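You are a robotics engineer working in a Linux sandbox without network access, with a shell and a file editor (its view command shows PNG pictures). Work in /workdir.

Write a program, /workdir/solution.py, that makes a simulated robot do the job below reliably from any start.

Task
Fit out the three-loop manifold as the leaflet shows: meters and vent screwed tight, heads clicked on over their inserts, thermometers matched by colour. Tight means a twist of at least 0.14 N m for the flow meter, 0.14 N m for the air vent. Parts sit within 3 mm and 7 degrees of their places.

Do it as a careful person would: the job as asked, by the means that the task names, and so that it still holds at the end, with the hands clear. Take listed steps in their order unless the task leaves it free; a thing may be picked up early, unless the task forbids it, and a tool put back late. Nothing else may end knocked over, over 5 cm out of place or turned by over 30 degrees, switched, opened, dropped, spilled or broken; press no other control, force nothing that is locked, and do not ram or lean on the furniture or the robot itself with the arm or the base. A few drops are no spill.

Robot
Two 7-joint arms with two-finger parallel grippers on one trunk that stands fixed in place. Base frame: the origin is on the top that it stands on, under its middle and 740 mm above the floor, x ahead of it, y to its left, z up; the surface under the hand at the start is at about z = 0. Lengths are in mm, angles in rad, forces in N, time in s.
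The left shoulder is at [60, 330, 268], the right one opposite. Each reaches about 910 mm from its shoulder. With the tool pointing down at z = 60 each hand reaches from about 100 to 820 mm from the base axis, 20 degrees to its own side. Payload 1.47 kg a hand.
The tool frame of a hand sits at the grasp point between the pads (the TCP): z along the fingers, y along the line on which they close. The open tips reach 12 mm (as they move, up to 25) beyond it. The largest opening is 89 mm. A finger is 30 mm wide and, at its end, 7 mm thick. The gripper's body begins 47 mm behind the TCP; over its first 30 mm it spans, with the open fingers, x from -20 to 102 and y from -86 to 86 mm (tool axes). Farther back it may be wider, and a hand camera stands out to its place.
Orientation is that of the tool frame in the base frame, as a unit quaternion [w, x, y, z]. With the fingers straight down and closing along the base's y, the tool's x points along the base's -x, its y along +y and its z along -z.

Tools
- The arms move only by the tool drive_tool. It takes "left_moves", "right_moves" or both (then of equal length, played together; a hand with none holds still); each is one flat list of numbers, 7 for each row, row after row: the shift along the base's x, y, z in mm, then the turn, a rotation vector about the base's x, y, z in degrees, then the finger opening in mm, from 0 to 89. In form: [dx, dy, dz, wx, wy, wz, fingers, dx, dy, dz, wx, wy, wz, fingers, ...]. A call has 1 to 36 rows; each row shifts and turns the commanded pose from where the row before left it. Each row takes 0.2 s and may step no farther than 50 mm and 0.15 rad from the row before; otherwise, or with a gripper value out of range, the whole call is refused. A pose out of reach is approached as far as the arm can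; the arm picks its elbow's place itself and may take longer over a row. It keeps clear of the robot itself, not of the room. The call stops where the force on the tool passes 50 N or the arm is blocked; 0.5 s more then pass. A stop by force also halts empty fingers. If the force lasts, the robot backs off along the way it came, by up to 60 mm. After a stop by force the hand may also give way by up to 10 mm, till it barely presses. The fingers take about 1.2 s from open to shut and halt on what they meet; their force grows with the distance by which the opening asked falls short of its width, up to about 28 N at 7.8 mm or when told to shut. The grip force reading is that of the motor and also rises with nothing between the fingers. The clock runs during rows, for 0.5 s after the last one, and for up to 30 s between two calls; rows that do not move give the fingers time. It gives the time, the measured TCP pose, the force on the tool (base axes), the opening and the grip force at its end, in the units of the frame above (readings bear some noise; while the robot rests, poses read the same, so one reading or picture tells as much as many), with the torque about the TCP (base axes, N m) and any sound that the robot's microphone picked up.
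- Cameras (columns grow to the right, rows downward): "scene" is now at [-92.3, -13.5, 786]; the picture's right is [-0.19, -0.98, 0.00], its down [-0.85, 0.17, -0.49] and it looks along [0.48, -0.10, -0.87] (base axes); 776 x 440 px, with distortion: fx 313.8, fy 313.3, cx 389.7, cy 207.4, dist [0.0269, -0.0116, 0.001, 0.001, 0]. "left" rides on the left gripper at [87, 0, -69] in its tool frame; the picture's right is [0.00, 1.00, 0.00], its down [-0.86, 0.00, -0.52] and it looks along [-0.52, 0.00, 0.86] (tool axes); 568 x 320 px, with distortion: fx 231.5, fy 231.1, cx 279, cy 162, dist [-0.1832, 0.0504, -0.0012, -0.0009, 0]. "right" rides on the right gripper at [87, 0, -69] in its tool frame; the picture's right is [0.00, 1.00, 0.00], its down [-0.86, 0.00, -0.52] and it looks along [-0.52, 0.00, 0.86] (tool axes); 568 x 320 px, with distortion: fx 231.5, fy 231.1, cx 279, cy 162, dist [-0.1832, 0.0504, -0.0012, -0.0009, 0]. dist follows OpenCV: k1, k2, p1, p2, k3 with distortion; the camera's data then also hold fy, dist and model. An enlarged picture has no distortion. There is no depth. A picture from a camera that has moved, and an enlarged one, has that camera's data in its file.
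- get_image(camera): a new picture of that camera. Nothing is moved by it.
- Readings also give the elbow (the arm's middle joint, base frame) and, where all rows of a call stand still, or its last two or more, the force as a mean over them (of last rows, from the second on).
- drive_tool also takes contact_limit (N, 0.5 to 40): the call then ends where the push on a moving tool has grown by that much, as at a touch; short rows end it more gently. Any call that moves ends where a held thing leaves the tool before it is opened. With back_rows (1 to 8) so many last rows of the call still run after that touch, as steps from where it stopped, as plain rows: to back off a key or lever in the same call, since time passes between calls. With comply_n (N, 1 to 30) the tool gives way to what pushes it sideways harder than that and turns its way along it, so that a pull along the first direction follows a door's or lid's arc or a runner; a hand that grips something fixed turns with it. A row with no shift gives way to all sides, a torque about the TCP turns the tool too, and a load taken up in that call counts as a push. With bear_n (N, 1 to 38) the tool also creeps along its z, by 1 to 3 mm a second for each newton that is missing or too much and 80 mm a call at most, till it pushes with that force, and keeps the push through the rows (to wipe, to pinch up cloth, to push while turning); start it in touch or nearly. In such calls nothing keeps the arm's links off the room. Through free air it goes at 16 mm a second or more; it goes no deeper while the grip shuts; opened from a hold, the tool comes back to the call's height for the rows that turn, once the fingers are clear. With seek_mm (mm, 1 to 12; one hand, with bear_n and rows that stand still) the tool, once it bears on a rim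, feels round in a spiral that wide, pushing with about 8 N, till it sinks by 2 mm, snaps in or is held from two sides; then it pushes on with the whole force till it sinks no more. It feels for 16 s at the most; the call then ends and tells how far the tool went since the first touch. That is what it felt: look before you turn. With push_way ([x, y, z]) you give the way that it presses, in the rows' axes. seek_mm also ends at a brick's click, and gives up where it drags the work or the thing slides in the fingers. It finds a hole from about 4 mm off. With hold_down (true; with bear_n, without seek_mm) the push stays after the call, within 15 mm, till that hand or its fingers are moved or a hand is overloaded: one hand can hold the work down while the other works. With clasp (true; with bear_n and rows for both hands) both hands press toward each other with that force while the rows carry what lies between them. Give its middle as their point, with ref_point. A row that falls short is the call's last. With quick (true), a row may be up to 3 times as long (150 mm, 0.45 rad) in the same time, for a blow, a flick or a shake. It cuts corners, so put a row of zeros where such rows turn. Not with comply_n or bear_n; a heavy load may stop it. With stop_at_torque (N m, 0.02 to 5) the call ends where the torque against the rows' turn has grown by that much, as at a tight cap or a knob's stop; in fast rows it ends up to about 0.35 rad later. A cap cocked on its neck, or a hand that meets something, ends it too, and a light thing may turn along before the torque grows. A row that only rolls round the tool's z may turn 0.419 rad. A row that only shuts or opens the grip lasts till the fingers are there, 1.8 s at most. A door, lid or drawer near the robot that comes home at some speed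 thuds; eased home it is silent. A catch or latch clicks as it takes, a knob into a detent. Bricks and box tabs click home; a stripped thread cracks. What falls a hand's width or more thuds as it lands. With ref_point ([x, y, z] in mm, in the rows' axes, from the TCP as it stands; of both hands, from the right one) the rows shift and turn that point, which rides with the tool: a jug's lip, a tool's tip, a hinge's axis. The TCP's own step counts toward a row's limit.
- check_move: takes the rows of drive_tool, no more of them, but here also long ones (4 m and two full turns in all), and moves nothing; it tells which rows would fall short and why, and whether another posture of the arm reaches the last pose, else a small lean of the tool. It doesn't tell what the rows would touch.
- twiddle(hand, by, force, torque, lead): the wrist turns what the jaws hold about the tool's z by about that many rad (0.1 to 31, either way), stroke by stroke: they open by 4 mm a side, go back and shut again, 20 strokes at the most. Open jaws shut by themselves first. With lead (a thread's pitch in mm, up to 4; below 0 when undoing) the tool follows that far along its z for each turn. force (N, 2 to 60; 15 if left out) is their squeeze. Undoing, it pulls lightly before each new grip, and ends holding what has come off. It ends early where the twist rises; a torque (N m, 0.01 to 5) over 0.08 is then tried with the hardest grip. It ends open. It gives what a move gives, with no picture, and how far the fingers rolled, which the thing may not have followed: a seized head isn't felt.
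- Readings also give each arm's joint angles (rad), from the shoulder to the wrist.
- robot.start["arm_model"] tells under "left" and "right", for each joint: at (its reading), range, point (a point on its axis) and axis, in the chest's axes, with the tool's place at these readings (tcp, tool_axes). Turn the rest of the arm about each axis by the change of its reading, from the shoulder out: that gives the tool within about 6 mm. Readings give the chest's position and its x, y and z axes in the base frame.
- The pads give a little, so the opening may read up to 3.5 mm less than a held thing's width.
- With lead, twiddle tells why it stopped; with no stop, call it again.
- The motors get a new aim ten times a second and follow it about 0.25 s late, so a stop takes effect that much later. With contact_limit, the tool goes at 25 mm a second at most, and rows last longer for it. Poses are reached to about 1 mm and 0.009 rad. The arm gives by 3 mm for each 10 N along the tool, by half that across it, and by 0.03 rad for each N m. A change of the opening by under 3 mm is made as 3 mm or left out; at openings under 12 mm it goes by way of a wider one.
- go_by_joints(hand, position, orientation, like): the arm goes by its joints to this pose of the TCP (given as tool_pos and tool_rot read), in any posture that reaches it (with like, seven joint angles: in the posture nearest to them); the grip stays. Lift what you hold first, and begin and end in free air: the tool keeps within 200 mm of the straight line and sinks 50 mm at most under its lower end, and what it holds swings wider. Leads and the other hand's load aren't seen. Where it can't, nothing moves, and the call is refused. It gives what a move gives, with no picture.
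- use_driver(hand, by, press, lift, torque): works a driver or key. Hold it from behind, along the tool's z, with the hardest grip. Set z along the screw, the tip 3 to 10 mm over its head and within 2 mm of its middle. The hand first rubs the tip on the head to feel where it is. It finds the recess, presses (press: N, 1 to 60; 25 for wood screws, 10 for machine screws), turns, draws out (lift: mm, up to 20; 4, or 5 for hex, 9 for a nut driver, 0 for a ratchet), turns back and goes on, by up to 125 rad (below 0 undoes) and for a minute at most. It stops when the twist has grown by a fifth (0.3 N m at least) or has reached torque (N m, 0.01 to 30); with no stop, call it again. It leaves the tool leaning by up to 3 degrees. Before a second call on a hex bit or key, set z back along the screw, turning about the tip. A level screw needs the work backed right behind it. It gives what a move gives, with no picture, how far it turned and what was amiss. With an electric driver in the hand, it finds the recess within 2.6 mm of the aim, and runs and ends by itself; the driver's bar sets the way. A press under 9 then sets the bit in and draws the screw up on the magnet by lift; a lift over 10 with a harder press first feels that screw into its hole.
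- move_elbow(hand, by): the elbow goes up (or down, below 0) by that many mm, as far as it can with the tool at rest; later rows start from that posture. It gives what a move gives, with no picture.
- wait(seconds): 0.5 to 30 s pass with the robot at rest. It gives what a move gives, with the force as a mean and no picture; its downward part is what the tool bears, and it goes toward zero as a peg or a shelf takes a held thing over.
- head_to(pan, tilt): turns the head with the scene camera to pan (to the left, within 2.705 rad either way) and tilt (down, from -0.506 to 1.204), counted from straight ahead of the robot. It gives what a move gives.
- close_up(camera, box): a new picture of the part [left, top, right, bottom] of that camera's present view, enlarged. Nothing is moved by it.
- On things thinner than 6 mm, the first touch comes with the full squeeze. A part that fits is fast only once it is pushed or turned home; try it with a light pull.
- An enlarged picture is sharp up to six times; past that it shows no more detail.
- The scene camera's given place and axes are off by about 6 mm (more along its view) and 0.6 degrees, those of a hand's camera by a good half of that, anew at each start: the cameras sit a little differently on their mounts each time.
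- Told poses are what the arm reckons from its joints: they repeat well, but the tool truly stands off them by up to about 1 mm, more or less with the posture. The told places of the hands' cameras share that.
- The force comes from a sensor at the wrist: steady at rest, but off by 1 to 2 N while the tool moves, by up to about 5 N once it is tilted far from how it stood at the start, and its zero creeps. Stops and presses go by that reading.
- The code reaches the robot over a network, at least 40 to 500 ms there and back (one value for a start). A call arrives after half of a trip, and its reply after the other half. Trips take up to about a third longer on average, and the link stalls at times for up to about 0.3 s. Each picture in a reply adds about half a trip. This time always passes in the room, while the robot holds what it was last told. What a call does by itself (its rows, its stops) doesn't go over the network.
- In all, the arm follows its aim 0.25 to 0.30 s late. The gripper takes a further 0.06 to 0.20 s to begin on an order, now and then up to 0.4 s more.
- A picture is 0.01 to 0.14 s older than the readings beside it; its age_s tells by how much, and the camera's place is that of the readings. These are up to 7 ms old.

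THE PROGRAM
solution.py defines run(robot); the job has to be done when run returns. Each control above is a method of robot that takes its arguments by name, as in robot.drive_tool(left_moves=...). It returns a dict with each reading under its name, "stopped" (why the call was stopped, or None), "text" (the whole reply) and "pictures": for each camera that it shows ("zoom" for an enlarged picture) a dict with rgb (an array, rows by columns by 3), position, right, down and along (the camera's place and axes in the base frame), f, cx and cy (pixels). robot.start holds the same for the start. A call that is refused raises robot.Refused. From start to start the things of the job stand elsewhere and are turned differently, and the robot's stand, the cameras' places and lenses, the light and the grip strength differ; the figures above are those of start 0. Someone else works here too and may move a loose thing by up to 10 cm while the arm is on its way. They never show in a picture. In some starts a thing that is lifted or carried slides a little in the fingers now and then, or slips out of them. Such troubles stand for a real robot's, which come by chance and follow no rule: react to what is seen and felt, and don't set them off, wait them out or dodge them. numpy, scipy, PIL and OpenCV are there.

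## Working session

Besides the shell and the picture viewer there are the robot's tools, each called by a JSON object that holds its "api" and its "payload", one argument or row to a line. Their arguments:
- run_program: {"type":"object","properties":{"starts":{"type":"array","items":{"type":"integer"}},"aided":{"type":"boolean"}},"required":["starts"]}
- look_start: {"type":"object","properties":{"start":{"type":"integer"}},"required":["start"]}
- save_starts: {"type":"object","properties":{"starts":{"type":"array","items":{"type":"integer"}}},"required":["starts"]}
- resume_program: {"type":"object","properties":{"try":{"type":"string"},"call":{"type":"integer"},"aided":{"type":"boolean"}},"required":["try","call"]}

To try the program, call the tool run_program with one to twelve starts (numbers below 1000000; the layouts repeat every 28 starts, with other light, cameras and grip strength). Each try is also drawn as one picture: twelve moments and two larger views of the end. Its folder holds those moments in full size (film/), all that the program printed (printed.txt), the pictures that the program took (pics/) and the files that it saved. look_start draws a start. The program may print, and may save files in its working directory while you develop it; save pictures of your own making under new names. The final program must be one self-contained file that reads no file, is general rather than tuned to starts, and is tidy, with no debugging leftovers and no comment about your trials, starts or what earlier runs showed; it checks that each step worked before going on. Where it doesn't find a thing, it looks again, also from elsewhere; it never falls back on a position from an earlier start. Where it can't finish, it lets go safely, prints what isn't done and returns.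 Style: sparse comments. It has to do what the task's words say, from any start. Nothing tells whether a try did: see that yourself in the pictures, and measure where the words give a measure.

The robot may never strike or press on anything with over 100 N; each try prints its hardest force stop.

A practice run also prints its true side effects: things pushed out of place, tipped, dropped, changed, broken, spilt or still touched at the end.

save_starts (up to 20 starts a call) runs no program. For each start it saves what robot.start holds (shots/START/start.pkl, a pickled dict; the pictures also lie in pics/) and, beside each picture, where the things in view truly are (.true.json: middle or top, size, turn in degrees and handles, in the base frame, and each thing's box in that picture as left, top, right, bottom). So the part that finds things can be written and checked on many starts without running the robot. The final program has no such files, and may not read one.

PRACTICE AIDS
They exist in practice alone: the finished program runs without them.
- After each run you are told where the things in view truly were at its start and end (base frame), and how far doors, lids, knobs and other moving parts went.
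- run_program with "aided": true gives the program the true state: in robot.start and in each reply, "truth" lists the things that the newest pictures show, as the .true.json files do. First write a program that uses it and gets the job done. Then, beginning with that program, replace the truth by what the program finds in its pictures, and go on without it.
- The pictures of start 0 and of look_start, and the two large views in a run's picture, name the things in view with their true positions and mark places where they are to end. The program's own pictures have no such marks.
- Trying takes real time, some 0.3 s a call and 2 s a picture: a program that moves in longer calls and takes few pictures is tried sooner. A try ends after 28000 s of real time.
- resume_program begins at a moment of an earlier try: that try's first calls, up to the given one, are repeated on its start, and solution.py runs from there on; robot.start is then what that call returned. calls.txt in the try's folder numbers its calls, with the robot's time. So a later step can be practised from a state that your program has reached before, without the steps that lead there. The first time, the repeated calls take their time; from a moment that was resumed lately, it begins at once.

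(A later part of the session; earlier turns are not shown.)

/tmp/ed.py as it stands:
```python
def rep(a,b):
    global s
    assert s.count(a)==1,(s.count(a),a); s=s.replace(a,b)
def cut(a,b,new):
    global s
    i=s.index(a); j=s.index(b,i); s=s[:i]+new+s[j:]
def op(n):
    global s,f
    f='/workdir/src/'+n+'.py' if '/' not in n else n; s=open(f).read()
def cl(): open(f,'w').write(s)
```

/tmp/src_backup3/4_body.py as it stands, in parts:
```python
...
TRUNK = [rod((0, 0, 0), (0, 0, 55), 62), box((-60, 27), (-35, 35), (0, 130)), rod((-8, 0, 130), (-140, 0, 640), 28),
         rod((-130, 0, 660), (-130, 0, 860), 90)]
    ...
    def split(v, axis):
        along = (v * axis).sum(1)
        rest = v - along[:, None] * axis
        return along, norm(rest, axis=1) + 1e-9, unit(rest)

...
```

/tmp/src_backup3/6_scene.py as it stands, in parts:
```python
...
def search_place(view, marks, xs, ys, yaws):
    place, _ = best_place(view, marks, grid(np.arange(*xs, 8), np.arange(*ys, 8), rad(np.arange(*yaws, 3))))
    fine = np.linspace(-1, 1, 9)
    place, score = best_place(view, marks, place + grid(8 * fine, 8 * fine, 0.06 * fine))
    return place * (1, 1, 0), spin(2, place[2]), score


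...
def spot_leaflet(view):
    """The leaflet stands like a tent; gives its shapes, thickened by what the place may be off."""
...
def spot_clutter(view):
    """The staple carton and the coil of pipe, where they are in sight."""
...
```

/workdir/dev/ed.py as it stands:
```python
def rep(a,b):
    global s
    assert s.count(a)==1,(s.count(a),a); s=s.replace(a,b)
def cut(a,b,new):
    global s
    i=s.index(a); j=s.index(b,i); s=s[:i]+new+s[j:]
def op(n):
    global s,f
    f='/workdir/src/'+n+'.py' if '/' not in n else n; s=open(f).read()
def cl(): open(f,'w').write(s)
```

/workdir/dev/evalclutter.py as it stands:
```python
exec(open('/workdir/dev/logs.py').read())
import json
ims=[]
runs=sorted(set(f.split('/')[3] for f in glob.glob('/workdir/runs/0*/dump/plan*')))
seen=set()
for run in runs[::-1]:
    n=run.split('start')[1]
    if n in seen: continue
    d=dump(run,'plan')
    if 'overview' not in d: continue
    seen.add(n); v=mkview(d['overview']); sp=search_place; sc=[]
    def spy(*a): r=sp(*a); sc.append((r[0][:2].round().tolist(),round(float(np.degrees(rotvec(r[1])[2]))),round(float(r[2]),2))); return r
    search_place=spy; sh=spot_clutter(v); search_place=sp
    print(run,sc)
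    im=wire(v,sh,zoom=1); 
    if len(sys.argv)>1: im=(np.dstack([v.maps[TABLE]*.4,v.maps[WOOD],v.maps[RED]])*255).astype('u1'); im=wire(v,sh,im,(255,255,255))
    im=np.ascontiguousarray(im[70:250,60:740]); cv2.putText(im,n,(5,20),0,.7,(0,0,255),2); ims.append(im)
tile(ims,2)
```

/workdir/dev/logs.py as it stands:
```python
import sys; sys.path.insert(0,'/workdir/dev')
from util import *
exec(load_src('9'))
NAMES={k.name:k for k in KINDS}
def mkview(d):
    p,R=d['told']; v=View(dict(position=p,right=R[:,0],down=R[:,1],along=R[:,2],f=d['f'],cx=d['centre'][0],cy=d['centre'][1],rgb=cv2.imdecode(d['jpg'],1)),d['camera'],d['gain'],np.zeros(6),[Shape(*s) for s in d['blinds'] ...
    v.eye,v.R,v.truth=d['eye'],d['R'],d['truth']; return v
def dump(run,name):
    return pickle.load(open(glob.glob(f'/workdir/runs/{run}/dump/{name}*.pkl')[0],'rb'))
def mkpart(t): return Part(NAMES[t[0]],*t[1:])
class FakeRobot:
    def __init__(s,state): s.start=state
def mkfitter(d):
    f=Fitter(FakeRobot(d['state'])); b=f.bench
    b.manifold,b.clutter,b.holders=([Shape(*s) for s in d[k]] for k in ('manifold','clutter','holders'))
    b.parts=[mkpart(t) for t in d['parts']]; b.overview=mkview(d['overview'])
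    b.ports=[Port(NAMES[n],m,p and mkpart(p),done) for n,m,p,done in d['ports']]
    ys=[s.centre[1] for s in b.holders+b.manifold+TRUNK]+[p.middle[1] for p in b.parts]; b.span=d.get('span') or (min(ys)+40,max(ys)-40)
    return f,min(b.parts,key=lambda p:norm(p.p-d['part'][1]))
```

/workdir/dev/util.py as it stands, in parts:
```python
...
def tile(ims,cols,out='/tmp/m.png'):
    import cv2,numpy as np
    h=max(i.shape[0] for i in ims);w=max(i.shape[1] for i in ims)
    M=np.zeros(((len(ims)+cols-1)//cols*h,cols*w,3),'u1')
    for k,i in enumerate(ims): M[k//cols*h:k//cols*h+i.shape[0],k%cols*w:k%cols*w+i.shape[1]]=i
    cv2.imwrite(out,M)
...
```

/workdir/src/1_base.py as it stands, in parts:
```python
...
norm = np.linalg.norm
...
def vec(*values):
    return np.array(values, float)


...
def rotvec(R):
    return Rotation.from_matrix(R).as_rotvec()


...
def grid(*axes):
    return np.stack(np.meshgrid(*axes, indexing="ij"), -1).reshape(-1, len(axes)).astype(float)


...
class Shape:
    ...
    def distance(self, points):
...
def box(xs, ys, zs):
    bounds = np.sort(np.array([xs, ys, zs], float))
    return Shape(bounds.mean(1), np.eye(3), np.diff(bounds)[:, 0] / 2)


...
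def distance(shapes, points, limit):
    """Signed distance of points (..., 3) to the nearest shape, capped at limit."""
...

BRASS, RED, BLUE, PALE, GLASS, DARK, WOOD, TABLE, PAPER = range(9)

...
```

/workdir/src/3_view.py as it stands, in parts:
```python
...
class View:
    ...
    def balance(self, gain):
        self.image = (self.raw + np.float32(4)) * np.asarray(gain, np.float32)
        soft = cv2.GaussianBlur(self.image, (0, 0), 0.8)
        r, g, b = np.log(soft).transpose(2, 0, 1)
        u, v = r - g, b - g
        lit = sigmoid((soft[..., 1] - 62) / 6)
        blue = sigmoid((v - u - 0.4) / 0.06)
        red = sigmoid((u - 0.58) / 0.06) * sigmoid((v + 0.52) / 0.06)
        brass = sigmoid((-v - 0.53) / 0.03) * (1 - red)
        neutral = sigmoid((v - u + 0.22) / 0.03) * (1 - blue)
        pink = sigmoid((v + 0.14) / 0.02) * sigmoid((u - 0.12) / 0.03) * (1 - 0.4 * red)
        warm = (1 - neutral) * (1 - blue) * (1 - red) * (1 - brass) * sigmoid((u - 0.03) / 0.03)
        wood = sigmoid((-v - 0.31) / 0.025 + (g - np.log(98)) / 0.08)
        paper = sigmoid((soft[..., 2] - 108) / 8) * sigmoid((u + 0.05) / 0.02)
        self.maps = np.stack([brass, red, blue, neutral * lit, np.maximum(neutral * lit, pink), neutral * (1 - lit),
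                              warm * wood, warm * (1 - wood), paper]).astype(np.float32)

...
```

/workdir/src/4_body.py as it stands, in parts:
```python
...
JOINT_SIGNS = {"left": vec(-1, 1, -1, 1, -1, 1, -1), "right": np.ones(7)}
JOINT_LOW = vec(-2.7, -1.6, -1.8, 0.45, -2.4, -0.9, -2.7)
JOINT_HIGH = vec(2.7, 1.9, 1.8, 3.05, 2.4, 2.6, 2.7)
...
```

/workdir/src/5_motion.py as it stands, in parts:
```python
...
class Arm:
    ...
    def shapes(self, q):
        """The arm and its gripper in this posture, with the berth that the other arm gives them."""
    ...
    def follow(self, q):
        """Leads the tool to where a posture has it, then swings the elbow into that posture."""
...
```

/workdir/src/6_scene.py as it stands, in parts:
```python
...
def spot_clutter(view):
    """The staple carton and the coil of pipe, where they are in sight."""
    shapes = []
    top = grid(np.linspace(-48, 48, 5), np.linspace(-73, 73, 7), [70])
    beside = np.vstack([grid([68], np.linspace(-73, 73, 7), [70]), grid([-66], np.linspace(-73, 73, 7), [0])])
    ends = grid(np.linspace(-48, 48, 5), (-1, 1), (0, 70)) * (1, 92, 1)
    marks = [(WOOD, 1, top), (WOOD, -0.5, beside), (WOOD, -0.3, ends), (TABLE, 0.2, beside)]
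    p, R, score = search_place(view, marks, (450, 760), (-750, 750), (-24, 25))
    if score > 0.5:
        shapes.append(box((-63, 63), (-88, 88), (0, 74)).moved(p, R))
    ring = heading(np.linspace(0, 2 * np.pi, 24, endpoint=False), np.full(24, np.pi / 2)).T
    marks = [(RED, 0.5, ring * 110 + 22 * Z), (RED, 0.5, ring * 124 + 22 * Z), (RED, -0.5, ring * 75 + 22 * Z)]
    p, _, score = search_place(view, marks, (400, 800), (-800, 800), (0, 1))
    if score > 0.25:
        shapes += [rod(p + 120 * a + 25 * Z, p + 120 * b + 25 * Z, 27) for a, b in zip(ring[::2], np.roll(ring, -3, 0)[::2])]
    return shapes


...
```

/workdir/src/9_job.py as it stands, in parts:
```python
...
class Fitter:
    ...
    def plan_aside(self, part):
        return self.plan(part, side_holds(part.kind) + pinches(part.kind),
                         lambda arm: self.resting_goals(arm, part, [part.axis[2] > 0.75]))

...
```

View /tmp/m.png

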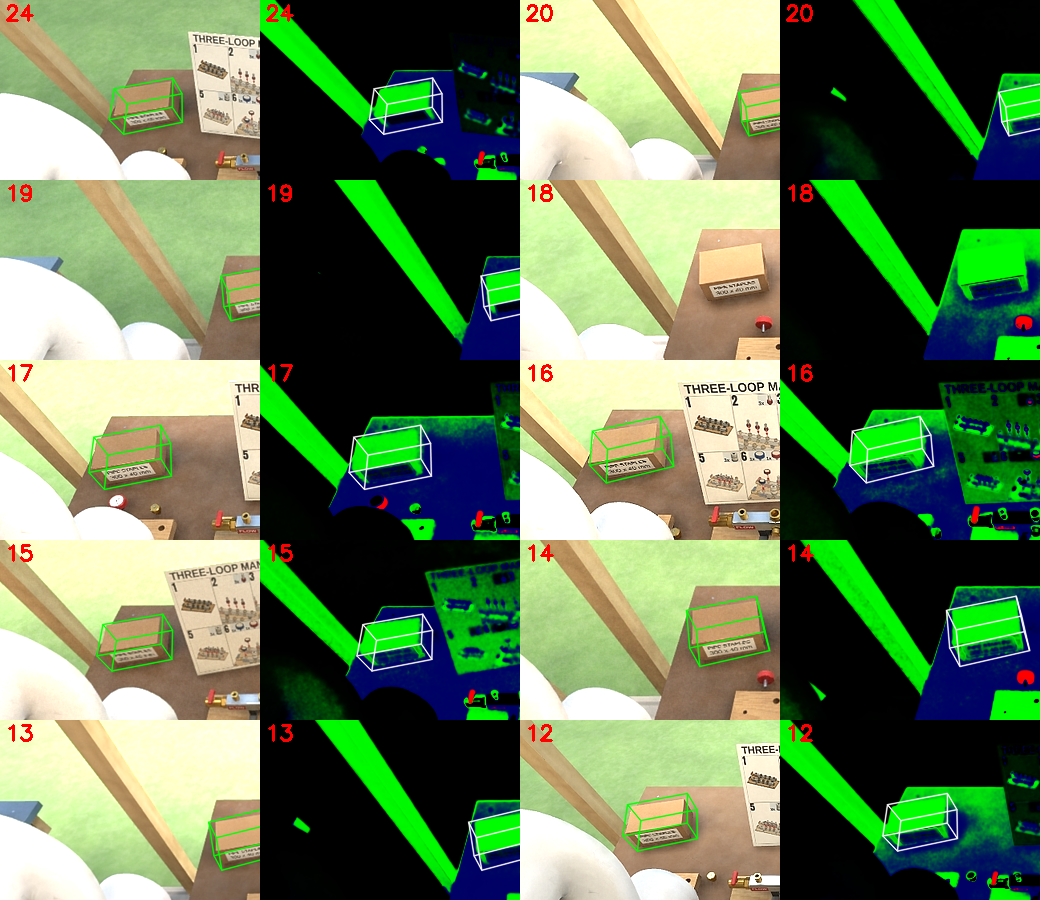

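```bash
cd /workdir && cat > /tmp/e.py <<'EOF'
exec(open('/workdir/dev/ed.py').read())
op('1_base')
rep("BRASS, RED, BLUE, PALE, GLASS, DARK, WOOD, TABLE, PAPER = range(9)","BRASS, RED, BLUE, PALE, GLASS, DARK, WOOD, TABLE, PAPER, LIGHT = range(10)") if "range(9)" in s else None
cl()
op('2_kit')
rep("BRASS, RED, BLUE, PALE, GLASS, DARK, WOOD, TABLE, PAPER = range(9)","BRASS, RED, BLUE, PALE, GLASS, DARK, WOOD, TABLE, PAPER, LIGHT = range(10)") if "range(9)" in s else None
cl()
op('3_view')
rep("warm * (1 - wood), paper])","warm * (1 - wood), paper, g])")
cl()
op('6_scene')
cut("    top = grid(np.linspace(-48","    p, R, score = search_place(view, marks, (450, 760)",'''    across, along = np.linspace(-48, 48, 5), np.linspace(-73, 73, 7)
    top, rim = grid(across, along, [70]), np.vstack([grid((-48, 48), along, [70]), grid(across, (-73, 73), [70])])
    beside = np.vstack([grid([64], along, [70]), grid([-66], along, [0])])
    ends = grid(across, (-90, 90), [70])
    marks = [(WOOD, 1, top), (WOOD, -0.3, beside), (TABLE, 0.2, beside),
             (LIGHT, 2, rim), (LIGHT, -1.3, beside), (LIGHT, -0.7, ends)]
''')
cl()
EOF
python3 /tmp/e.py; python3 dev/evalclutter.py
```

```text
031_start24 [([552.0, 580.0], 13, 1.74), ([578.0, -306.0], -3, 0.87)]
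031_start20 [([542.0, 268.0], 11, 1.94), ([556.0, -634.0], 3, 0.71)]
031_start19 [([530.0, 250.0], 13, 2.09), ([562.0, -662.0], 3, 0.82)]
031_start18 [([576.0, 308.0], 13, 1.96), ([596.0, -600.0], -3, 0.86)]
031_start17 [([560.0, 568.0], 7, 1.46), ([588.0, -350.0], -3, 0.84)]
031_start16 [([586.0, 604.0], 14, 1.66), ([604.0, -304.0], -3, 0.77)]
031_start15 [([564.0, 608.0], 11, 1.83), ([586.0, -292.0], -3, 0.84)]
031_start14 [([576.0, 310.0], 11, 2.0), ([594.0, -602.0], -3, 0.87)]
031_start13 [([500.0, 254.0], 12, 2.12), ([528.0, -638.0], -3, 0.82)]
031_start12 [([558.0, 590.0], 12, 1.83), ([574.0, -292.0], -3, 0.86)]
025_start9 [([586.0, 300.0], 12, 2.17), ([592.0, -608.0], 3, 0.84)]
025_start8 [([576.0, 300.0], 9, 1.99), ([584.0, -598.0], 3, 0.87)]
025_start7 [([518.0, 256.0], 12, 2.25), ([544.0, -640.0], 3, 0.76)]
025_start6 [([522.0, 240.0], 11, 2.09), ([546.0, -670.0], -3, 0.84)]
025_start5 [([518.0, 248.0], 12, 2.02), ([538.0, -650.0], 3, 0.79)]
025_start4 [([572.0, 292.0], 12, 1.98), ([584.0, -614.0], -3, 0.86)]
025_start3 [([530.0, 250.0], 11, 2.09), ([550.0, -658.0], 3, 0.83)]
025_start23 [([580.0, 598.0], 18, 1.53), ([592.0, -300.0], -3, 0.83)]
025_start21 [([562.0, 300.0], 12, 2.21), ([590.0, -612.0], -3, 0.68)]
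025_start2 [([560.0, 594.0], 9, 1.8), ([586.0, -304.0], -3, 0.82)]
```

```bash
cd /workdir && cat > /tmp/v.py <<'EOF'
exec(open('/workdir/dev/logs.py').read())
import re,json
for run in sorted(set(f.split('/')[3] for f in glob.glob('/workdir/runs/0[23][15]*/dump/plan*'))):
    d=dump(run,'plan')
    if 'overview' not in d: continue
    v=mkview(d['overview']); l=[l for l in open(f'/workdir/runs/{run}/log.txt') if 'MANIFOLD' in l][0]
    a,b=[np.array(eval(x)) for x in re.findall(r'\[[^\]]*\]',l)[:2]]
    c=spot_clutter(v)[0]; T={t['name']:t for t in v.truth}; lf=spot_leaflet(v)[2]
    print(run,(b-a)[:2].round(),'carton',*[((c.centre+b-a-T[k]['centre'])[:2].round()) for k in ['staple carton'] if k in T],'leaflet',*[((lf.centre+b-a-T[k]['centre'])[:2].round(),round(np.degrees(rotvec(lf.R)[2])-90-T[k]['yaw']),T[k]['size']) for k in ['manifold leaflet'] if k in T])
EOF
python3 /tmp/v.py; sed -n 355,560p runs/031_start16/log.txt | grep -v "TRAVEL\|  drive\|HOLDER" | cut -c1-220 | head -90
```

```text
025_start2 [2. 9.] carton leaflet
025_start21 [ 8. -1.] carton leaflet
025_start23 [-8.  5.] carton leaflet
025_start3 [-6.  3.] carton leaflet
025_start4 [0. 3.] carton leaflet
025_start5 [4. 3.] carton leaflet
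025_start6 [-3. 12.] carton leaflet
025_start7 [-2. -2.] carton leaflet
025_start8 [4. 2.] carton leaflet
025_start9 [-2. -2.] carton leaflet
031_start12 [5. 5.] carton leaflet
031_start13 [ 8. -7.] carton leaflet
031_start14 [ 2. -4.] carton leaflet
031_start15 [ 2. -3.] carton leaflet
031_start16 [-6.  3.] carton leaflet
031_start17 [-2. -1.] carton leaflet
031_start18 [-4. -3.] carton leaflet
031_start19 [-9.  8.] carton leaflet
031_start20 [-14. -13.] carton leaflet
031_start24 [ 9. 14.] carton leaflet
1107.1 #451 LAST valve insert [289.0, 463.0, 27.0] tilt 0 sc 0.65 n0 rest1 err [-1.0, -0.5, 0.0] Ttilt 0 shift [-0.4, -0.3, 0.0] last_451_27
1116.9 #455 SET_IN [244.2, 40.2, 77.5]
1116.9 #456 HOLD valve insert sup [0.76] n 73 dfoot [0.0, 0.0, 0.0] dang 0.0 before err [-0.4, -0.4, 0.0] Ttilt 0 after err [-0.4, -0.4, 0.0] Ttilt 0 tilt 0.3 hold_456_28
1116.9 #456 HOVER left [244.0, 40.0, 114.0] tilt 0
1121.0 #458 !! travel left the left arm did not get there: stopped in row 15 (left hand): the held thing left the tool; the commanded pose is now the measured one from [-0.012, -0.52, 0.243, 2.571, 0.155, 1.08, -0.927] t
1121.0 #458 !! hover the left arm did not get there: stopped in row 15 (left hand): the held thing left the tool; the commanded pose is now the measured one
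1122.5 #459 !! set_in it slipped out of the fingers
1122.5 #459 !! fetch it slipped out of the fingers
1122.5 #459 RECOVER 
1122.5 #459 FETCH valve insert 1
1122.5 #459 SEARCH valve insert
1126.8 #463 FIND 1 None 0.1s find_463_29
1126.8 #463        valve insert [403.0, 265.0, 12.0] tilt 90 sc 0.60 n1 rest1 err [-0.3, 0.5, -0.4] Ttilt 90
1134.4 #471 FIND 2 [403.0, 265.0, 12.0] 0.2s find_471_30
1134.4 #471        valve insert [403.0, 265.0, 12.0] tilt 90 sc 0.59 n2 rest1 err [-0.3, 0.2, -0.4] Ttilt 90
1134.4 #471 PLAN valve insert 488 cost inf 0.0s plan_471_31
1134.4 #471 PLAN valve insert 1324 cost 5.2 1.1s plan_471_32
1134.4 #471 TAKE valve insert [403.0, 265.0, 12.0] tilt 90 sc 0.59 n2 rest1 err [-0.3, 0.2, -0.4] Ttilt 90 arm left cost 5.2 w 32 firm False open 41.0 at [405.4, 269.5, 36.8] tilt 15 set [155.1, 703.8, 36.1] tilt 0
1137.6 #472 HOVER left [405.0, 270.0, 37.0] tilt 15
1142.3 #477 LAST valve insert [403.0, 265.0, 12.0] tilt 90 sc 0.54 n0 rest1 err [0.1, -0.2, -0.4] Ttilt 90 shift [0.4, -0.4, -0.0] last_477_33
1155.2 #482 PUT_DOWN 
1155.2 #482 HOVER left [155.0, 704.0, 36.0] tilt 0
1157.8 #484 !! travel left the left arm did not get there: stopped in row 6 (left hand): the held thing left the tool; the commanded pose is now the measured one from [-0.806, -0.476, 0.302, 2.648, 0.344, 0.88, 1.915] to
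1157.8 #484 !! hover the left arm did not get there: stopped in row 6 (left hand): the held thing left the tool; the commanded pose is now the measured one
1159.4 #485 !! put_down it slipped out of the fingers
1159.4 #485 !! fetch it slipped out of the fingers
1159.4 #485 RECOVER 
1159.4 #485 FETCH valve insert 2
1159.4 #485 SEARCH valve insert
1163.3 #489 FIND 1 None 0.2s find_489_34
1163.3 #489        red thermometer [323.0, 585.0, 17.0] tilt 0 sc 0.91 n1 rest1 err [-0.4, -0.6, -0.5] Ttilt 0
1166.2 #492 FIND 1 None 0.5s find_492_35
1166.2 #492        red thermometer [323.0, 586.0, 17.0] tilt 0 sc 0.68 n1 rest1 err [-0.3, -0.4, -0.5] Ttilt 0
1166.2 #492        blue thermometer [230.0, 611.0, 17.0] tilt 0 sc 0.87 n1 rest1 err [-0.6, -0.2, -0.5] Ttilt 0
1172.0 #496 FIND 1 None 0.0s find_496_36
1175.1 #500 FIND 1 None 0.2s find_500_37
1175.1 #500        red thermometer [323.0, 586.0, 18.0] tilt 0 sc 0.91 n0 rest1 err [-0.1, -0.4, -0.5] Ttilt 0
1178.7 #503 FIND 1 None 0.4s find_503_38
1178.7 #503        red thermometer [323.0, 584.0, 18.0] tilt 0 sc 0.62 n1 rest1 err [-0.1, -1.7, -0.5] Ttilt 0
1178.7 #503        blue thermometer [231.0, 609.0, 17.0] tilt 0 sc 0.75 n1 rest1 err [-0.5, -1.6, -0.5] Ttilt 0
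1182.5 #506 FIND 1 None 0.1s find_506_39
1182.5 #506        valve insert [449.0, 397.0, 12.0] tilt 67 sc 0.48 n1 rest1 err [-0.1, -0.7, -0.2] Ttilt 67
1191.1 #513 FIND 2 [449.0, 397.0, 12.0] 0.4s find_513_40
1191.1 #513 SEARCH valve insert
1195.8 #517 FIND 1 None 0.3s find_517_41
1195.8 #517        red thermometer [323.0, 586.0, 17.0] tilt 0 sc 0.56 n1 rest1 err [0.2, -0.5, -0.5] Ttilt 0
1195.8 #517        blue thermometer [231.0, 611.0, 18.0] tilt 0 sc 0.86 n0 rest1 err [0.3, -0.2, -0.5] Ttilt 0
1195.8 #517        valve insert [448.0, 398.0, 12.0] tilt 90 sc 0.36 n1 rest1 err [-0.6, -0.0, -0.4] Ttilt 67
1197.8 #520 FIND 1 None 0.0s find_520_42
1200.4 #523 FIND 1 None 0.1s find_523_43
1200.4 #523        valve insert [449.0, 397.0, 12.0] tilt 67 sc 0.51 n1 rest1 err [-0.5, -0.7, -0.2] Ttilt 67
1208.4 #531 FIND 2 [449.0, 397.0, 12.0] 0.2s find_531_44
1208.4 #531        valve insert [449.0, 397.0, 12.0] tilt 67 sc 0.47 n2 rest1 err [-0.3, -1.0, -0.2] Ttilt 67
1208.4 #531 PLAN valve insert 488 cost inf 0.0s plan_531_45
1208.4 #531 PLAN valve insert 1324 cost inf 0.3s plan_531_46
1208.4 #531 UNBLOCK 
1208.4 #531 !! unblock it cannot be gripped
1208.4 #531 !! fetch it cannot be gripped
1208.4 #531 RECOVER 
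1208.4 #531 FETCH valve insert 3
1212.0 #537 FIND 2 [449.0, 397.0, 12.0] 0.2s find_537_47
1212.0 #537 SEARCH valve insert
1214.4 #540 FIND 1 None 0.2s find_540_48
1214.4 #540        red thermometer [322.0, 585.0, 17.0] tilt 0 sc 0.73 n1 rest1 err [-0.7, -0.6, -0.5] Ttilt 0
1216.4 #543 FIND 1 None 0.0s find_543_49
1221.7 #547 FIND 1 None 0.4s find_547_50
1221.7 #547        red thermometer [322.0, 586.0, 17.0] tilt 0 sc 0.55 n1 rest1 err [-1.0, -0.4, -0.5] Ttilt 0
1221.7 #547        blue thermometer [230.0, 611.0, 17.0] tilt 0 sc 0.70 n1 rest1 err [-1.2, -0.4, -0.5] Ttilt 0
1224.4 #550 FIND 1 None 0.2s find_550_51
1224.4 #550        actuator head [622.0, 742.0, 33.0] tilt 112 sc 0.33 n0 rest0 err [220.1, 1044.0, 13.4] Ttilt 90
1228.7 #554 FIND 1 None 0.0s find_554_52
1230.4 #557 FIND 1 None 0.0s find_557_53
1231.6 #560 FIND 1 None 0.0s find_560_54
1233.4 #563 FIND 1 None 0.0s find_563_55
1235.2 #566 FIND 1 None 0.0s find_566_56
1240.9 #570 FIND 1 None 0.2s find_570_57
1240.9 #570        actuator head [495.0, 981.0, 27.0] tilt 180 sc 0.37 n1 rest1 err [382.0, 1214.0, 7.0] Ttilt 90
1244.0 #573 FIND 1 None 0.3s find_573_58
1244.0 #573        red thermometer [323.0, 585.0, 17.0] tilt 0 sc 0.88 n1 rest1 err [-0.4, -1.2, -0.5] Ttilt 0
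1244.0 #573        blue thermometer [230.0, 610.0, 17.0] tilt 0 sc 0.90 n1 rest1 err [-0.9, -1.2, -0.5] Ttilt 0
1251.5 #578 FIND 1 None 0.0s find_578_59
1253.3 #581 FIND 1 None 0.1s find_581_60
1263.0 #587 FIND 1 None 0.2s find_587_61
1263.0 #587        red thermometer [322.0, 585.0, 17.0] tilt 0 sc 0.78 n1 rest1 err [-1.1, -1.0, -0.5] Ttilt 0
1263.0 #587        blue thermometer [230.0, 610.0, 17.0] tilt 0 sc 0.80 n1 rest1 err [-1.5, -1.0, -0.5] Ttilt 0
1271.1 #591 FIND 1 None 0.1s find_591_62
1273.0 #594 FIND 1 None 0.0s find_594_63
1278.8 #598 FIND 1 None 0.0s find_598_64
1282.6 #601 FIND 1 None 0.3s find_601_65
1289.8 #605 FIND 1 None 0.0s find_605_66
```

```bash
cd /workdir
cat > /tmp/e.py <<'EOF'
exec(open('/workdir/dev/ed.py').read())
op('4_body')
rep("vec(-2.7, -1.6, -1.8, 0.45, -2.4, -0.9, -2.7)","vec(-2.7, -1.6, -1.8, 0.45, -2.4, 0.3, -2.7)")
cl()
op('6_scene')
rep("    if score > 0.5:\n        shapes.append(box((-63, 63), (-88, 88), (0, 74))","    if score > 1.0:\n        shapes.append(box((-67, 67), (-92, 92), (0, 74))")
cl()
EOF
python3 /tmp/e.py
cat > dev/top.py <<'EOF'
def topview(b,c,R=130,hand=None,extra=()):
    xs=c[0]+np.linspace(R,-R,390); ys=c[1]+np.linspace(R,-R,390); im=np.zeros((390,390,3),'u1')+40
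    for sh,col in ((b.manifold+TRUNK[:3]+TRUNK[4::2]+[s for p in b.ports if p.part for s in p.part.shapes],(1,1,1)),(b.clutter,(1,.6,.6)),(b.holders,(.4,.8,1)),([s for p in b.parts for s in p.shapes],(.3,.3,1)),(list(extra),(.3,1,.3))):
        for z in range(3,100,6):
            m=distance(sh,grid(xs,ys,[z]),1).reshape(390,390)<0
            im[m]=(.5*im[m]+.5*np.array(col)*(90+1.6*z)).astype('u1')
    if hand is not None:
        for x,y,z,r in hand:
            if z<110: cv2.circle(im,(int((c[1]+R-y)*195/R),int((c[0]+R-x)*195/R)),int(r*195/R),(0,255-int(z),0),1)
    return im
EOF
cat > /tmp/v.py <<'EOF'
exec(open('/workdir/dev/logs.py').read()); exec(open('/workdir/dev/top.py').read())
ims=[]
for run,n in (('025_start8','plan_151_10'),('025_start9','plan_265_22'),('025_start9','plan_302_25'),('031_start16','plan_531_45'),('025_start2','plan_151_7'),('031_start16','plan_471_31')):
    f,p=mkfitter(dump(run,n)); ims.append(topview(f.bench,p.middle))
    if run=='025_start8':
        f.bench.parts=[q for q in f.bench.parts if q is p or norm(q.middle-p.middle)>80]; print('without B',f.plan_aside(p).cost)
tile(ims,3)
EOF
python3 /tmp/v.py; grep -n "SLIP\|left the tool\|air vent" runs/025_start9/log.txt | head -30 | cut -c1-220
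```

```text
without B 5.915515490902326
221: 626.2 #246 FETCH air vent 0
222: 626.2 #246 SEARCH air vent
226: 632.2 #250        air vent [287.0, -278.0, 16.0] tilt 90 sc 0.53 n1 rest1 err [1.9, -4.9, -14.0] Ttilt 84
230: 636.0 #256        air vent [287.0, -273.0, 28.0] tilt 90 sc 0.40 n2 rest1 err [1.5, 0.0, -2.0] Ttilt 84
231: 636.0 #256 SEARCH air vent
234: 638.2 #259        air vent [287.0, -275.0, 16.0] tilt 90 sc 0.61 n1 rest1 err [1.9, -1.5, -14.0] Ttilt 84
238: 641.5 #265        air vent [287.0, -273.0, 28.0] tilt 89 sc 0.53 n2 rest1 err [1.5, -0.0, -2.0] Ttilt 84
239: 641.5 #265 PLAN air vent 1558 cost inf 0.7s plan_265_22
240: 641.5 #265 PLAN air vent 2014 cost 3.4 3.6s 
241: 641.5 #265 TAKE air vent [287.0, -273.0, 28.0] tilt 89 sc 0.53 n2 rest1 err [1.5, -0.0, -2.0] Ttilt 84 arm left cost 3.4 w 52 firm False open 61.0 at [290.7, -272.0, 50.2] tilt 1 set [352.9, 377.8, 38.3] tilt 0
246: 670.4 #279 LAST air vent [285.0, -273.0, 28.0] tilt 89 sc 0.43 n0 rest1 err [-0.3, -0.4, -2.0] Ttilt 84 shift [-1.9, -0.3, 0.0] last_279_23
268: 690.8 #290 FETCH air vent 1
273: 713.6 #302        air vent [290.0, -244.0, 28.0] tilt 89 sc 0.54 n2 rest1 err [0.9, -1.4, -0.0] Ttilt 90
274: 713.6 #302 PLAN air vent 1558 cost inf 0.8s plan_302_25
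275: 713.6 #302 PLAN air vent 2014 cost inf 3.9s plan_302_26
280: 713.6 #302 FETCH air vent 2
284: 722.0 #308        air vent [290.0, -245.0, 28.0] tilt 90 sc 0.52 n2 rest1 err [1.1, -1.6, -0.1] Ttilt 90
285: 722.0 #308 PLAN air vent 1558 cost inf 0.8s plan_308_28
286: 722.0 #308 PLAN air vent 2014 cost inf 4.0s plan_308_29
291: 722.0 #308 FETCH air vent 3
295: 732.2 #315        air vent [290.0, -245.0, 28.0] tilt 90 sc 0.54 n2 rest1 err [1.2, -1.6, -0.0] Ttilt 90
296: 732.2 #315 PLAN air vent 1558 cost inf 0.7s plan_315_31
297: 732.2 #315 PLAN air vent 2014 cost inf 4.1s plan_315_32
302: 732.2 #315 FETCH air vent 4
306: 740.7 #321        air vent [290.0, -244.0, 28.0] tilt 90 sc 0.52 n2 rest1 err [1.3, -1.4, -0.1] Ttilt 90
307: 740.7 #321 PLAN air vent 1558 cost inf 0.8s plan_321_34
308: 740.7 #321 PLAN air vent 2014 cost inf 4.2s plan_321_35
313: 740.7 #321 FETCH air vent 5
317: 749.5 #327        air vent [290.0, -244.0, 28.0] tilt 90 sc 0.52 n2 rest1 err [1.3, -1.4, -0.1] Ttilt 90
318: 749.5 #327 PLAN air vent 1558 cost inf 0.8s plan_327_37
```

```bash
cd /workdir && ls && wc -l src/* && cat src/5_motion.py
```

```text
dev
mont.py
pics
runs
shots
solution.py
src
start0
tab.py
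   261 src/1_base.py
    75 src/2_kit.py
   207 src/3_view.py
   129 src/4_body.py
   302 src/5_motion.py
   108 src/6_scene.py
   213 src/7_find.py
   235 src/8_plan.py
   236 src/9_bench.py
   323 src/9_job.py
  2089 total


# ---------------------------------------------------------------- moving

LOOSE_LAYER = box((-100, 900), (-900, 900), (0, 55))
BERTH = 22


class Arm:
    """One arm with its gripper and camera; obstacles() tells what it has to keep clear of."""

    def __init__(self, link, hand, obstacles):
        self.link, self.hand, self.obstacles = link, hand, obstacles
        self.side = 1 if hand == "left" else -1
        self.shoulder = SHOULDERS[hand]
        self.other = None
        self.opening = self.gap
        self.hold, self.above, self.missed, self.trail = None, None, [], []
        self.mount, self.gain = np.zeros(6), np.ones(3)
        aside = postures(hand, self.shoulder + vec(-20, self.side * 400, 90), spin(2, -self.side * np.pi / 2) @ DOWN)
        self.rest = aside[strain(aside).argmin()]

    @property
    def pose(self):
        w, x, y, z = self.link.state[self.hand + "_tool_rot"]
        return np.array(self.link.state[self.hand + "_tool_pos"], float), Rotation.from_quat([x, y, z, w]).as_matrix()

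    @property
    def joints(self):
        return np.array(self.link.state[self.hand + "_joint angles"], float)

    @property
    def gap(self):
        return min(self.link.state[self.hand + "_finger_gap"], WIDEST)

    @property
    def force(self):
        return np.array(self.link.state[self.hand + "_ft_force"], float)

    @property
    def is_parked(self):
        return norm(self.pose[0] - link_frames(self.hand, self.rest)[7][0]) < 10

    def shapes(self, q):
        """The arm and its gripper in this posture, with the berth that the other arm gives them."""
        frames = link_frames(self.hand, q)
        centres, _ = arm_balls(self.hand, q)
        p, R = frames[7]
        return [rod(self.shoulder - 110 * Z, self.shoulder + 110 * Z, 140), rod(self.shoulder, centres[2], 135),
                rod(centres[2] - 90 * Z, centres[2] + 100 * Z, 135), rod(centres[3], frames[5][0], 100),
                rod(frames[5][0], centres[8], 85), rod(p - R[:, 2] * 300, p - R[:, 2] * 50, 80),
                box((-50, 122), (-96, 96), (-110, 35)).moved(p, R)]

    def room(self, q, balls, shapes):
        """The clearance of postures (n, 7), with the hand covered by these balls."""
        centres, radii = arm_balls(self.hand, q)
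        hand = carried(balls, *link_frames(self.hand, q)[7])
        upper = norm(hand[:, :, None] - centres[:, None, :3], axis=-1) - balls[:, 3:] - radii[:3]
        return np.min([clearance(shapes + TRUNK, hand, balls[:, 3], 30), upper.min((1, 2)),
                       clearance(shapes + TRUNK, centres[:, 3:], radii[3:], 30),
                       clearance(shapes + TRUNK[:4], centres[:, :3], radii[:3], 30)], 0)

    def posture(self, p, R, near=None, pull=0.05):
        """The best free posture for a tool pose while the other arm is parked, with its cost; or None and infinity."""
        q = postures(self.hand, p, R)
        cost = strain(q) + pull * ((q - (self.joints if near is None else near)) ** 2).sum(1)
        order = np.argsort(cost)[:48:2]
        if len(order):
            room = self.room(q[order], hand_balls(60)[-24:], self.obstacles() + self.other.shapes(self.other.rest))
            cost = np.where(room > 0, cost[order] + 0.02 * np.maximum(12 - room, 0), np.inf)
            if np.isfinite(cost.min()):
                return q[order[cost.argmin()]], cost.min()
        return None, np.inf

    def travel_room(self, q):
        balls = hand_balls(self.gap)
        balls = np.vstack([balls[::2], balls[-24:]] + ([self.hold.balls] if self.hold else []))
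        return self.room(q, balls, self.obstacles() + self.other.shapes(self.other.joints) + [LOOSE_LAYER])

    def is_roomy(self, q):
        return self.travel_room(q[None])[0] > BERTH / 2

    def is_free(self, a, b):
        """Whether the way between two postures is roomy; near its ends it may be as tight as they are."""
        q = np.linspace(a, b, int(np.abs(b - a).max() / 0.04) + 3)
        room, tool = self.travel_room(q), link_frames(self.hand, q)[7][0]
        needed = np.min([room[end] - 3 + 0.15 * norm(tool - tool[end], axis=1) for end in (0, -1)], 0)
        return (room >= np.minimum(needed, BERTH)).all()

    def stops_near(self, q):
        """Roomy postures above and round this one, through which the arm may come or go."""
        p, R = link_frames(self.hand, q)[7]
        middle = self.shoulder + 330 * unit((p - self.shoulder) * (1, 1, 0)) + 110 * Z
        upright = between(R[:, 2], -Z) @ R
        poses = [(p + 70 * Z, R), (p + 160 * Z, R), (p + 130 * Z, upright), (middle, upright), (middle, R)]
        poses += [(p + 150 * heading(azimuth, 0.8), R) for azimuth in rad(np.arange(0, 360, 60))]
        found = [self.posture(*pose, near=q, pull=1.0)[0] for pose in poses]
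        return [q for q in found if q is not None and self.is_roomy(q)]

    def routes(self, goal):
        """Gives free ways to a posture, the shortest first, as the postures to pass through."""
        if self.is_free(self.joints, goal):
            yield [goal]
        stops = [self.joints, goal] + self.stops_near(self.joints) + self.stops_near(goal)
        stops = np.array(stops + [q for q in self.trail[-6:] + [self.rest] if self.is_roomy(q)])
        lengths = np.abs(stops[:, None] - stops).max(2) + 0.7
        lengths[0, 1] = 0
        is_open = cache(lambda a, b: self.is_free(stops[a], stops[b]))
        while True:
            before, path = dijkstra(lengths, indices=0, return_predecessors=True)[1], [1]
            if before[1] < 0:
                return
            while path[0]:
                path.insert(0, before[path[0]])
            legs = list(zip(path, path[1:]))
            blocked = [leg for leg in legs if not is_open(*leg)]
            if not blocked:
                yield list(stops[path[1:]])
            for leg in blocked or [max(legs, key=lambda leg: lengths[leg])]:
                lengths[leg] = 0

    def rows_along(self, a, b, most=None):
        """Rows that lead the tool the way it takes when the joints move evenly from posture a to b."""
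        p, R = link_frames(self.hand, np.linspace(a, b, 400))[7]
        turns = Rotation.from_matrix(R)
        steps = np.maximum(norm(np.diff(p, axis=0), axis=1) / 42, (turns[1:] * turns[:-1].inv()).magnitude() / 0.125)
        way = np.concatenate([[0], np.cumsum(steps + 1e-9)])
        count = min(int(way[-1]) + 1, most or 999)
        marks = np.interp(np.linspace(0, way[-1], count + 1), way, np.arange(len(way))).round().astype(int)
        twists = (turns[marks[1:]] * turns[marks[:-1]].inv()).as_rotvec(degrees=True)
        return np.hstack([np.diff(p[marks], axis=0), twists, np.full((count, 1), self.opening)]).ravel().tolist()

    def follow(self, q):
        """Leads the tool to where a posture has it, then swings the elbow into that posture."""
        rows = self.rows_along(self.joints, q)
        for k in range(0, len(rows), 36 * 7):
            stopped = self.drive(rows[k:k + 36 * 7])["stopped"]
            if stopped:
                raise Trouble(f"the {self.hand} arm did not get there: {stopped}")
        p, R = link_frames(self.hand, q)[7]
        if norm(self.pose[0] - p) > 8:
            raise Trouble(f"the {self.hand} arm fell short")
        if np.abs(self.joints - q).max() > 0.25 and self.is_free(self.joints, q):
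            x, y, z, w = Rotation.from_matrix(R).as_quat().tolist()
            with suppress(Trouble):
                self.link.call("go_by_joints", hand=self.hand, position=p.tolist(), orientation=[w, x, y, z],
                               like=q.tolist())

    def travel(self, goal):
        """Goes to a posture by a route that is free and that the arm can follow."""
        self.withdraw()
        for route in islice(self.routes(goal), 3):
            legs = list(zip([self.joints] + route, route))
            if self.can_drive([value for a, b in legs for value in self.rows_along(a, b, 36 // len(legs))]):
                for a, b in legs:
                    self.trail.append(a)
                    for q in np.linspace(a, b, int(abs(b[0] - a[0]) / 1.4) + 2)[1:]:
                        self.follow(q)
                return
        raise Trouble(f"the {self.hand} arm has no free way")

    def park(self):
        if not self.is_parked:
            self.travel(self.rest)

    def go(self, q):
        self.other.park()
        self.travel(q)

    def hover(self, stand):
        """Goes to the place from which the hand comes straight down to a stand."""
        self.missed.append(stand)
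        q, _ = self.posture(stand.p + stand.rise * way_up(stand.R), stand.R, near=stand.q, pull=2.0)
        if q is None:
            raise Trouble(f"the {self.hand} arm cannot reach {stand.p.round()}")
        self.go(q)
        if not self.can_drive(self.rows_to(stand.p, stand.R)):
            raise Trouble(f"the {self.hand} arm cannot come down at {stand.p.round()}")
        self.missed.pop()
        self.above = self.pose[0][2]

    def doubt(self, p, R):
        """The cost of a tool pose for being like those that the arm has failed to get to."""
        return 2 * sum(norm(stand.p - p) < 40 and norm(rotvec(stand.R @ R.T)) < 0.45 for stand in self.missed) ** 2

    def withdraw(self):
        """Rises to the height at which the hand last hovered."""
        if self.above is not None:
            p, R = self.pose
            if p[2] < self.above - 3:
                way = way_up(R)
                if self.glide(p + way * (self.above - p[2]) / way[2], step=10, contact_limit=15):
                    raise Trouble(f"the {self.hand} hand was stopped on its way up")
            self.above = None

    def rows_to(self, p, R=None, step=30.0):
        here, now = self.pose
        twist = np.zeros(3) if R is None else rotvec(R @ now.T)
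        count = int(np.ceil(np.clip(max(norm(p - here) / step, norm(twist) / 0.12), 1, 36)))
        return [*((p - here) / count).tolist(), *np.degrees(twist / count).tolist(), float(self.opening)] * count

    def drive(self, rows, **options):
        return self.link.call("drive_tool", **{self.hand + "_moves": rows}, **options)

    def can_drive(self, rows):
        with suppress(Trouble):
            return "every row is in reach" in self.link.call("check_move", **{self.hand + "_moves": rows})["text"]
        return False

    def glide(self, p, R=None, step=30.0, **options):
        """Moves the tool straight; tells why it was stopped, if it was."""
        return self.drive(self.rows_to(p, R, step), **options)["stopped"]

    def push(self, depth, force):
        """Pushes straight down, giving way sideways, until it bears with that force."""
        return self.drive(self.rows_to(self.pose[0] - depth * Z, step=1.5), contact_limit=force, comply_n=1.5)

    def press(self, force, depth):
        """Presses down step by step, easing sideways, until it bears with the force or has sunk so deep.

        It lets up again, and tells whether something snapped in.
        """
        start, idle, shift, snapped = self.pose[0], self.force, np.zeros(3), False
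        while shift[2] > -50 and start[2] - self.pose[0][2] < depth:
            load = self.force - idle
            if load[2] > (0.6 * force if snapped else force):
                break
            step = vec(*np.clip(0.3 * load[:2], -1.5, 1.5), -2)
            reply = self.drive(self.rows_to(self.pose[0] + step))
            shift += step
            snapped |= "snap" in reply["text"]
            if reply["stopped"]:
                return snapped
        self.glide(2 * self.pose[0] - start - shift, step=8)
        return snapped

    def grip(self, opening):
        if abs(opening - self.opening) > 1:
            self.opening = opening
            self.drive([0.0] * 6 + [float(opening)])
        return self.gap

    def view(self, point, half_height):
        """An enlarged picture round a point, so many mm up and down from it."""
        p, R = self.pose
        seen = (point - p) @ R - LENS
        depth = max(seen @ GAZE, 30)
        frame = self.link.robot.start["pictures"][self.hand]
        size = vec(*frame["rgb"].shape[1::-1])
        slope = vec(seen[1], seen @ np.cross(GAZE, Y)) / depth
        middle = vec(frame["cx"], frame["cy"]) + frame["f"] * slope * (1 - 0.17 * min(slope @ slope, 1))
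        half = size * min(frame["f"] * half_height / depth / size[1], 0.5)
        middle = np.clip(middle, half, size - half)
        reply = self.link.call("close_up", camera=self.hand, box=[*(middle - half).tolist(), *(middle + half).tolist()])
        fingers = [shape.moved(p, R) for shape in finger_shapes(self.gap)]
        return View(next(iter(reply["pictures"].values())), self.hand, self.gain, self.mount, fingers)

    def aim(self, point, reach, slants, bearings=range(-135, 181, 45), away=()):
        """Puts the camera so far from a point, looking at it with one of the slants from the vertical.

        bearings are the choices for the side that the camera's top faces, from the outward direction;
        both are in degrees. The place keeps apart from the eyes given as away.
        """
        outward = np.arctan2(*(point - self.shoulder)[1::-1])
        marks = point + grid((-14, 0, 14), (-14, 0, 14), [6])
        walls = [shape for shape in self.obstacles() + TRUNK if shape.distance(point[None])[0] > 3]
        balls = hand_balls(WIDEST)
        choices = []
        for rank, slant in enumerate(rad(slants)):
            for bearing in rad(bearings):
                R = spin(2, outward + bearing + np.pi) @ DOWN @ spin(1, np.arctan2(-GAZE[0], GAZE[2]) - slant)
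                eye = point - R @ GAZE * reach
                p = eye - R @ LENS
                is_clear = clearance(walls, carried(balls, p, R), balls[:, 3], BERTH) == BERTH
                if is_clear and all(norm(eye - other) > 0.33 * reach for other in away):
                    q, cost = self.posture(p, R, pull=0.15)
                    if q is not None:
                        choices.append((cost + 0.8 * rank + 5 * hidden(walls, marks, eye, 0, 8, reach).mean(), q))
            if choices and min(cost for cost, _ in choices) < 2.0 + 0.8 * rank:
                break
        for _, q in sorted(choices, key=lambda choice: choice[0])[:3]:
            try:
                return self.go(q)
            except Trouble:
                continue
        raise Trouble(f"the {self.hand} camera cannot be aimed at {point.round()}")


class Link:
    """The line to the robot; keeps the latest readings."""

    def __init__(self, robot):
        self.robot, self.state = robot, robot.start

    def call(self, name, **arguments):
        try:
            reply = getattr(self.robot, name)(**arguments)
        except self.robot.Refused as refusal:
            raise Trouble(f"{name} was refused: {refusal}") from None
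        if "left_tool_pos" in reply:
            self.state = reply
        return reply
```

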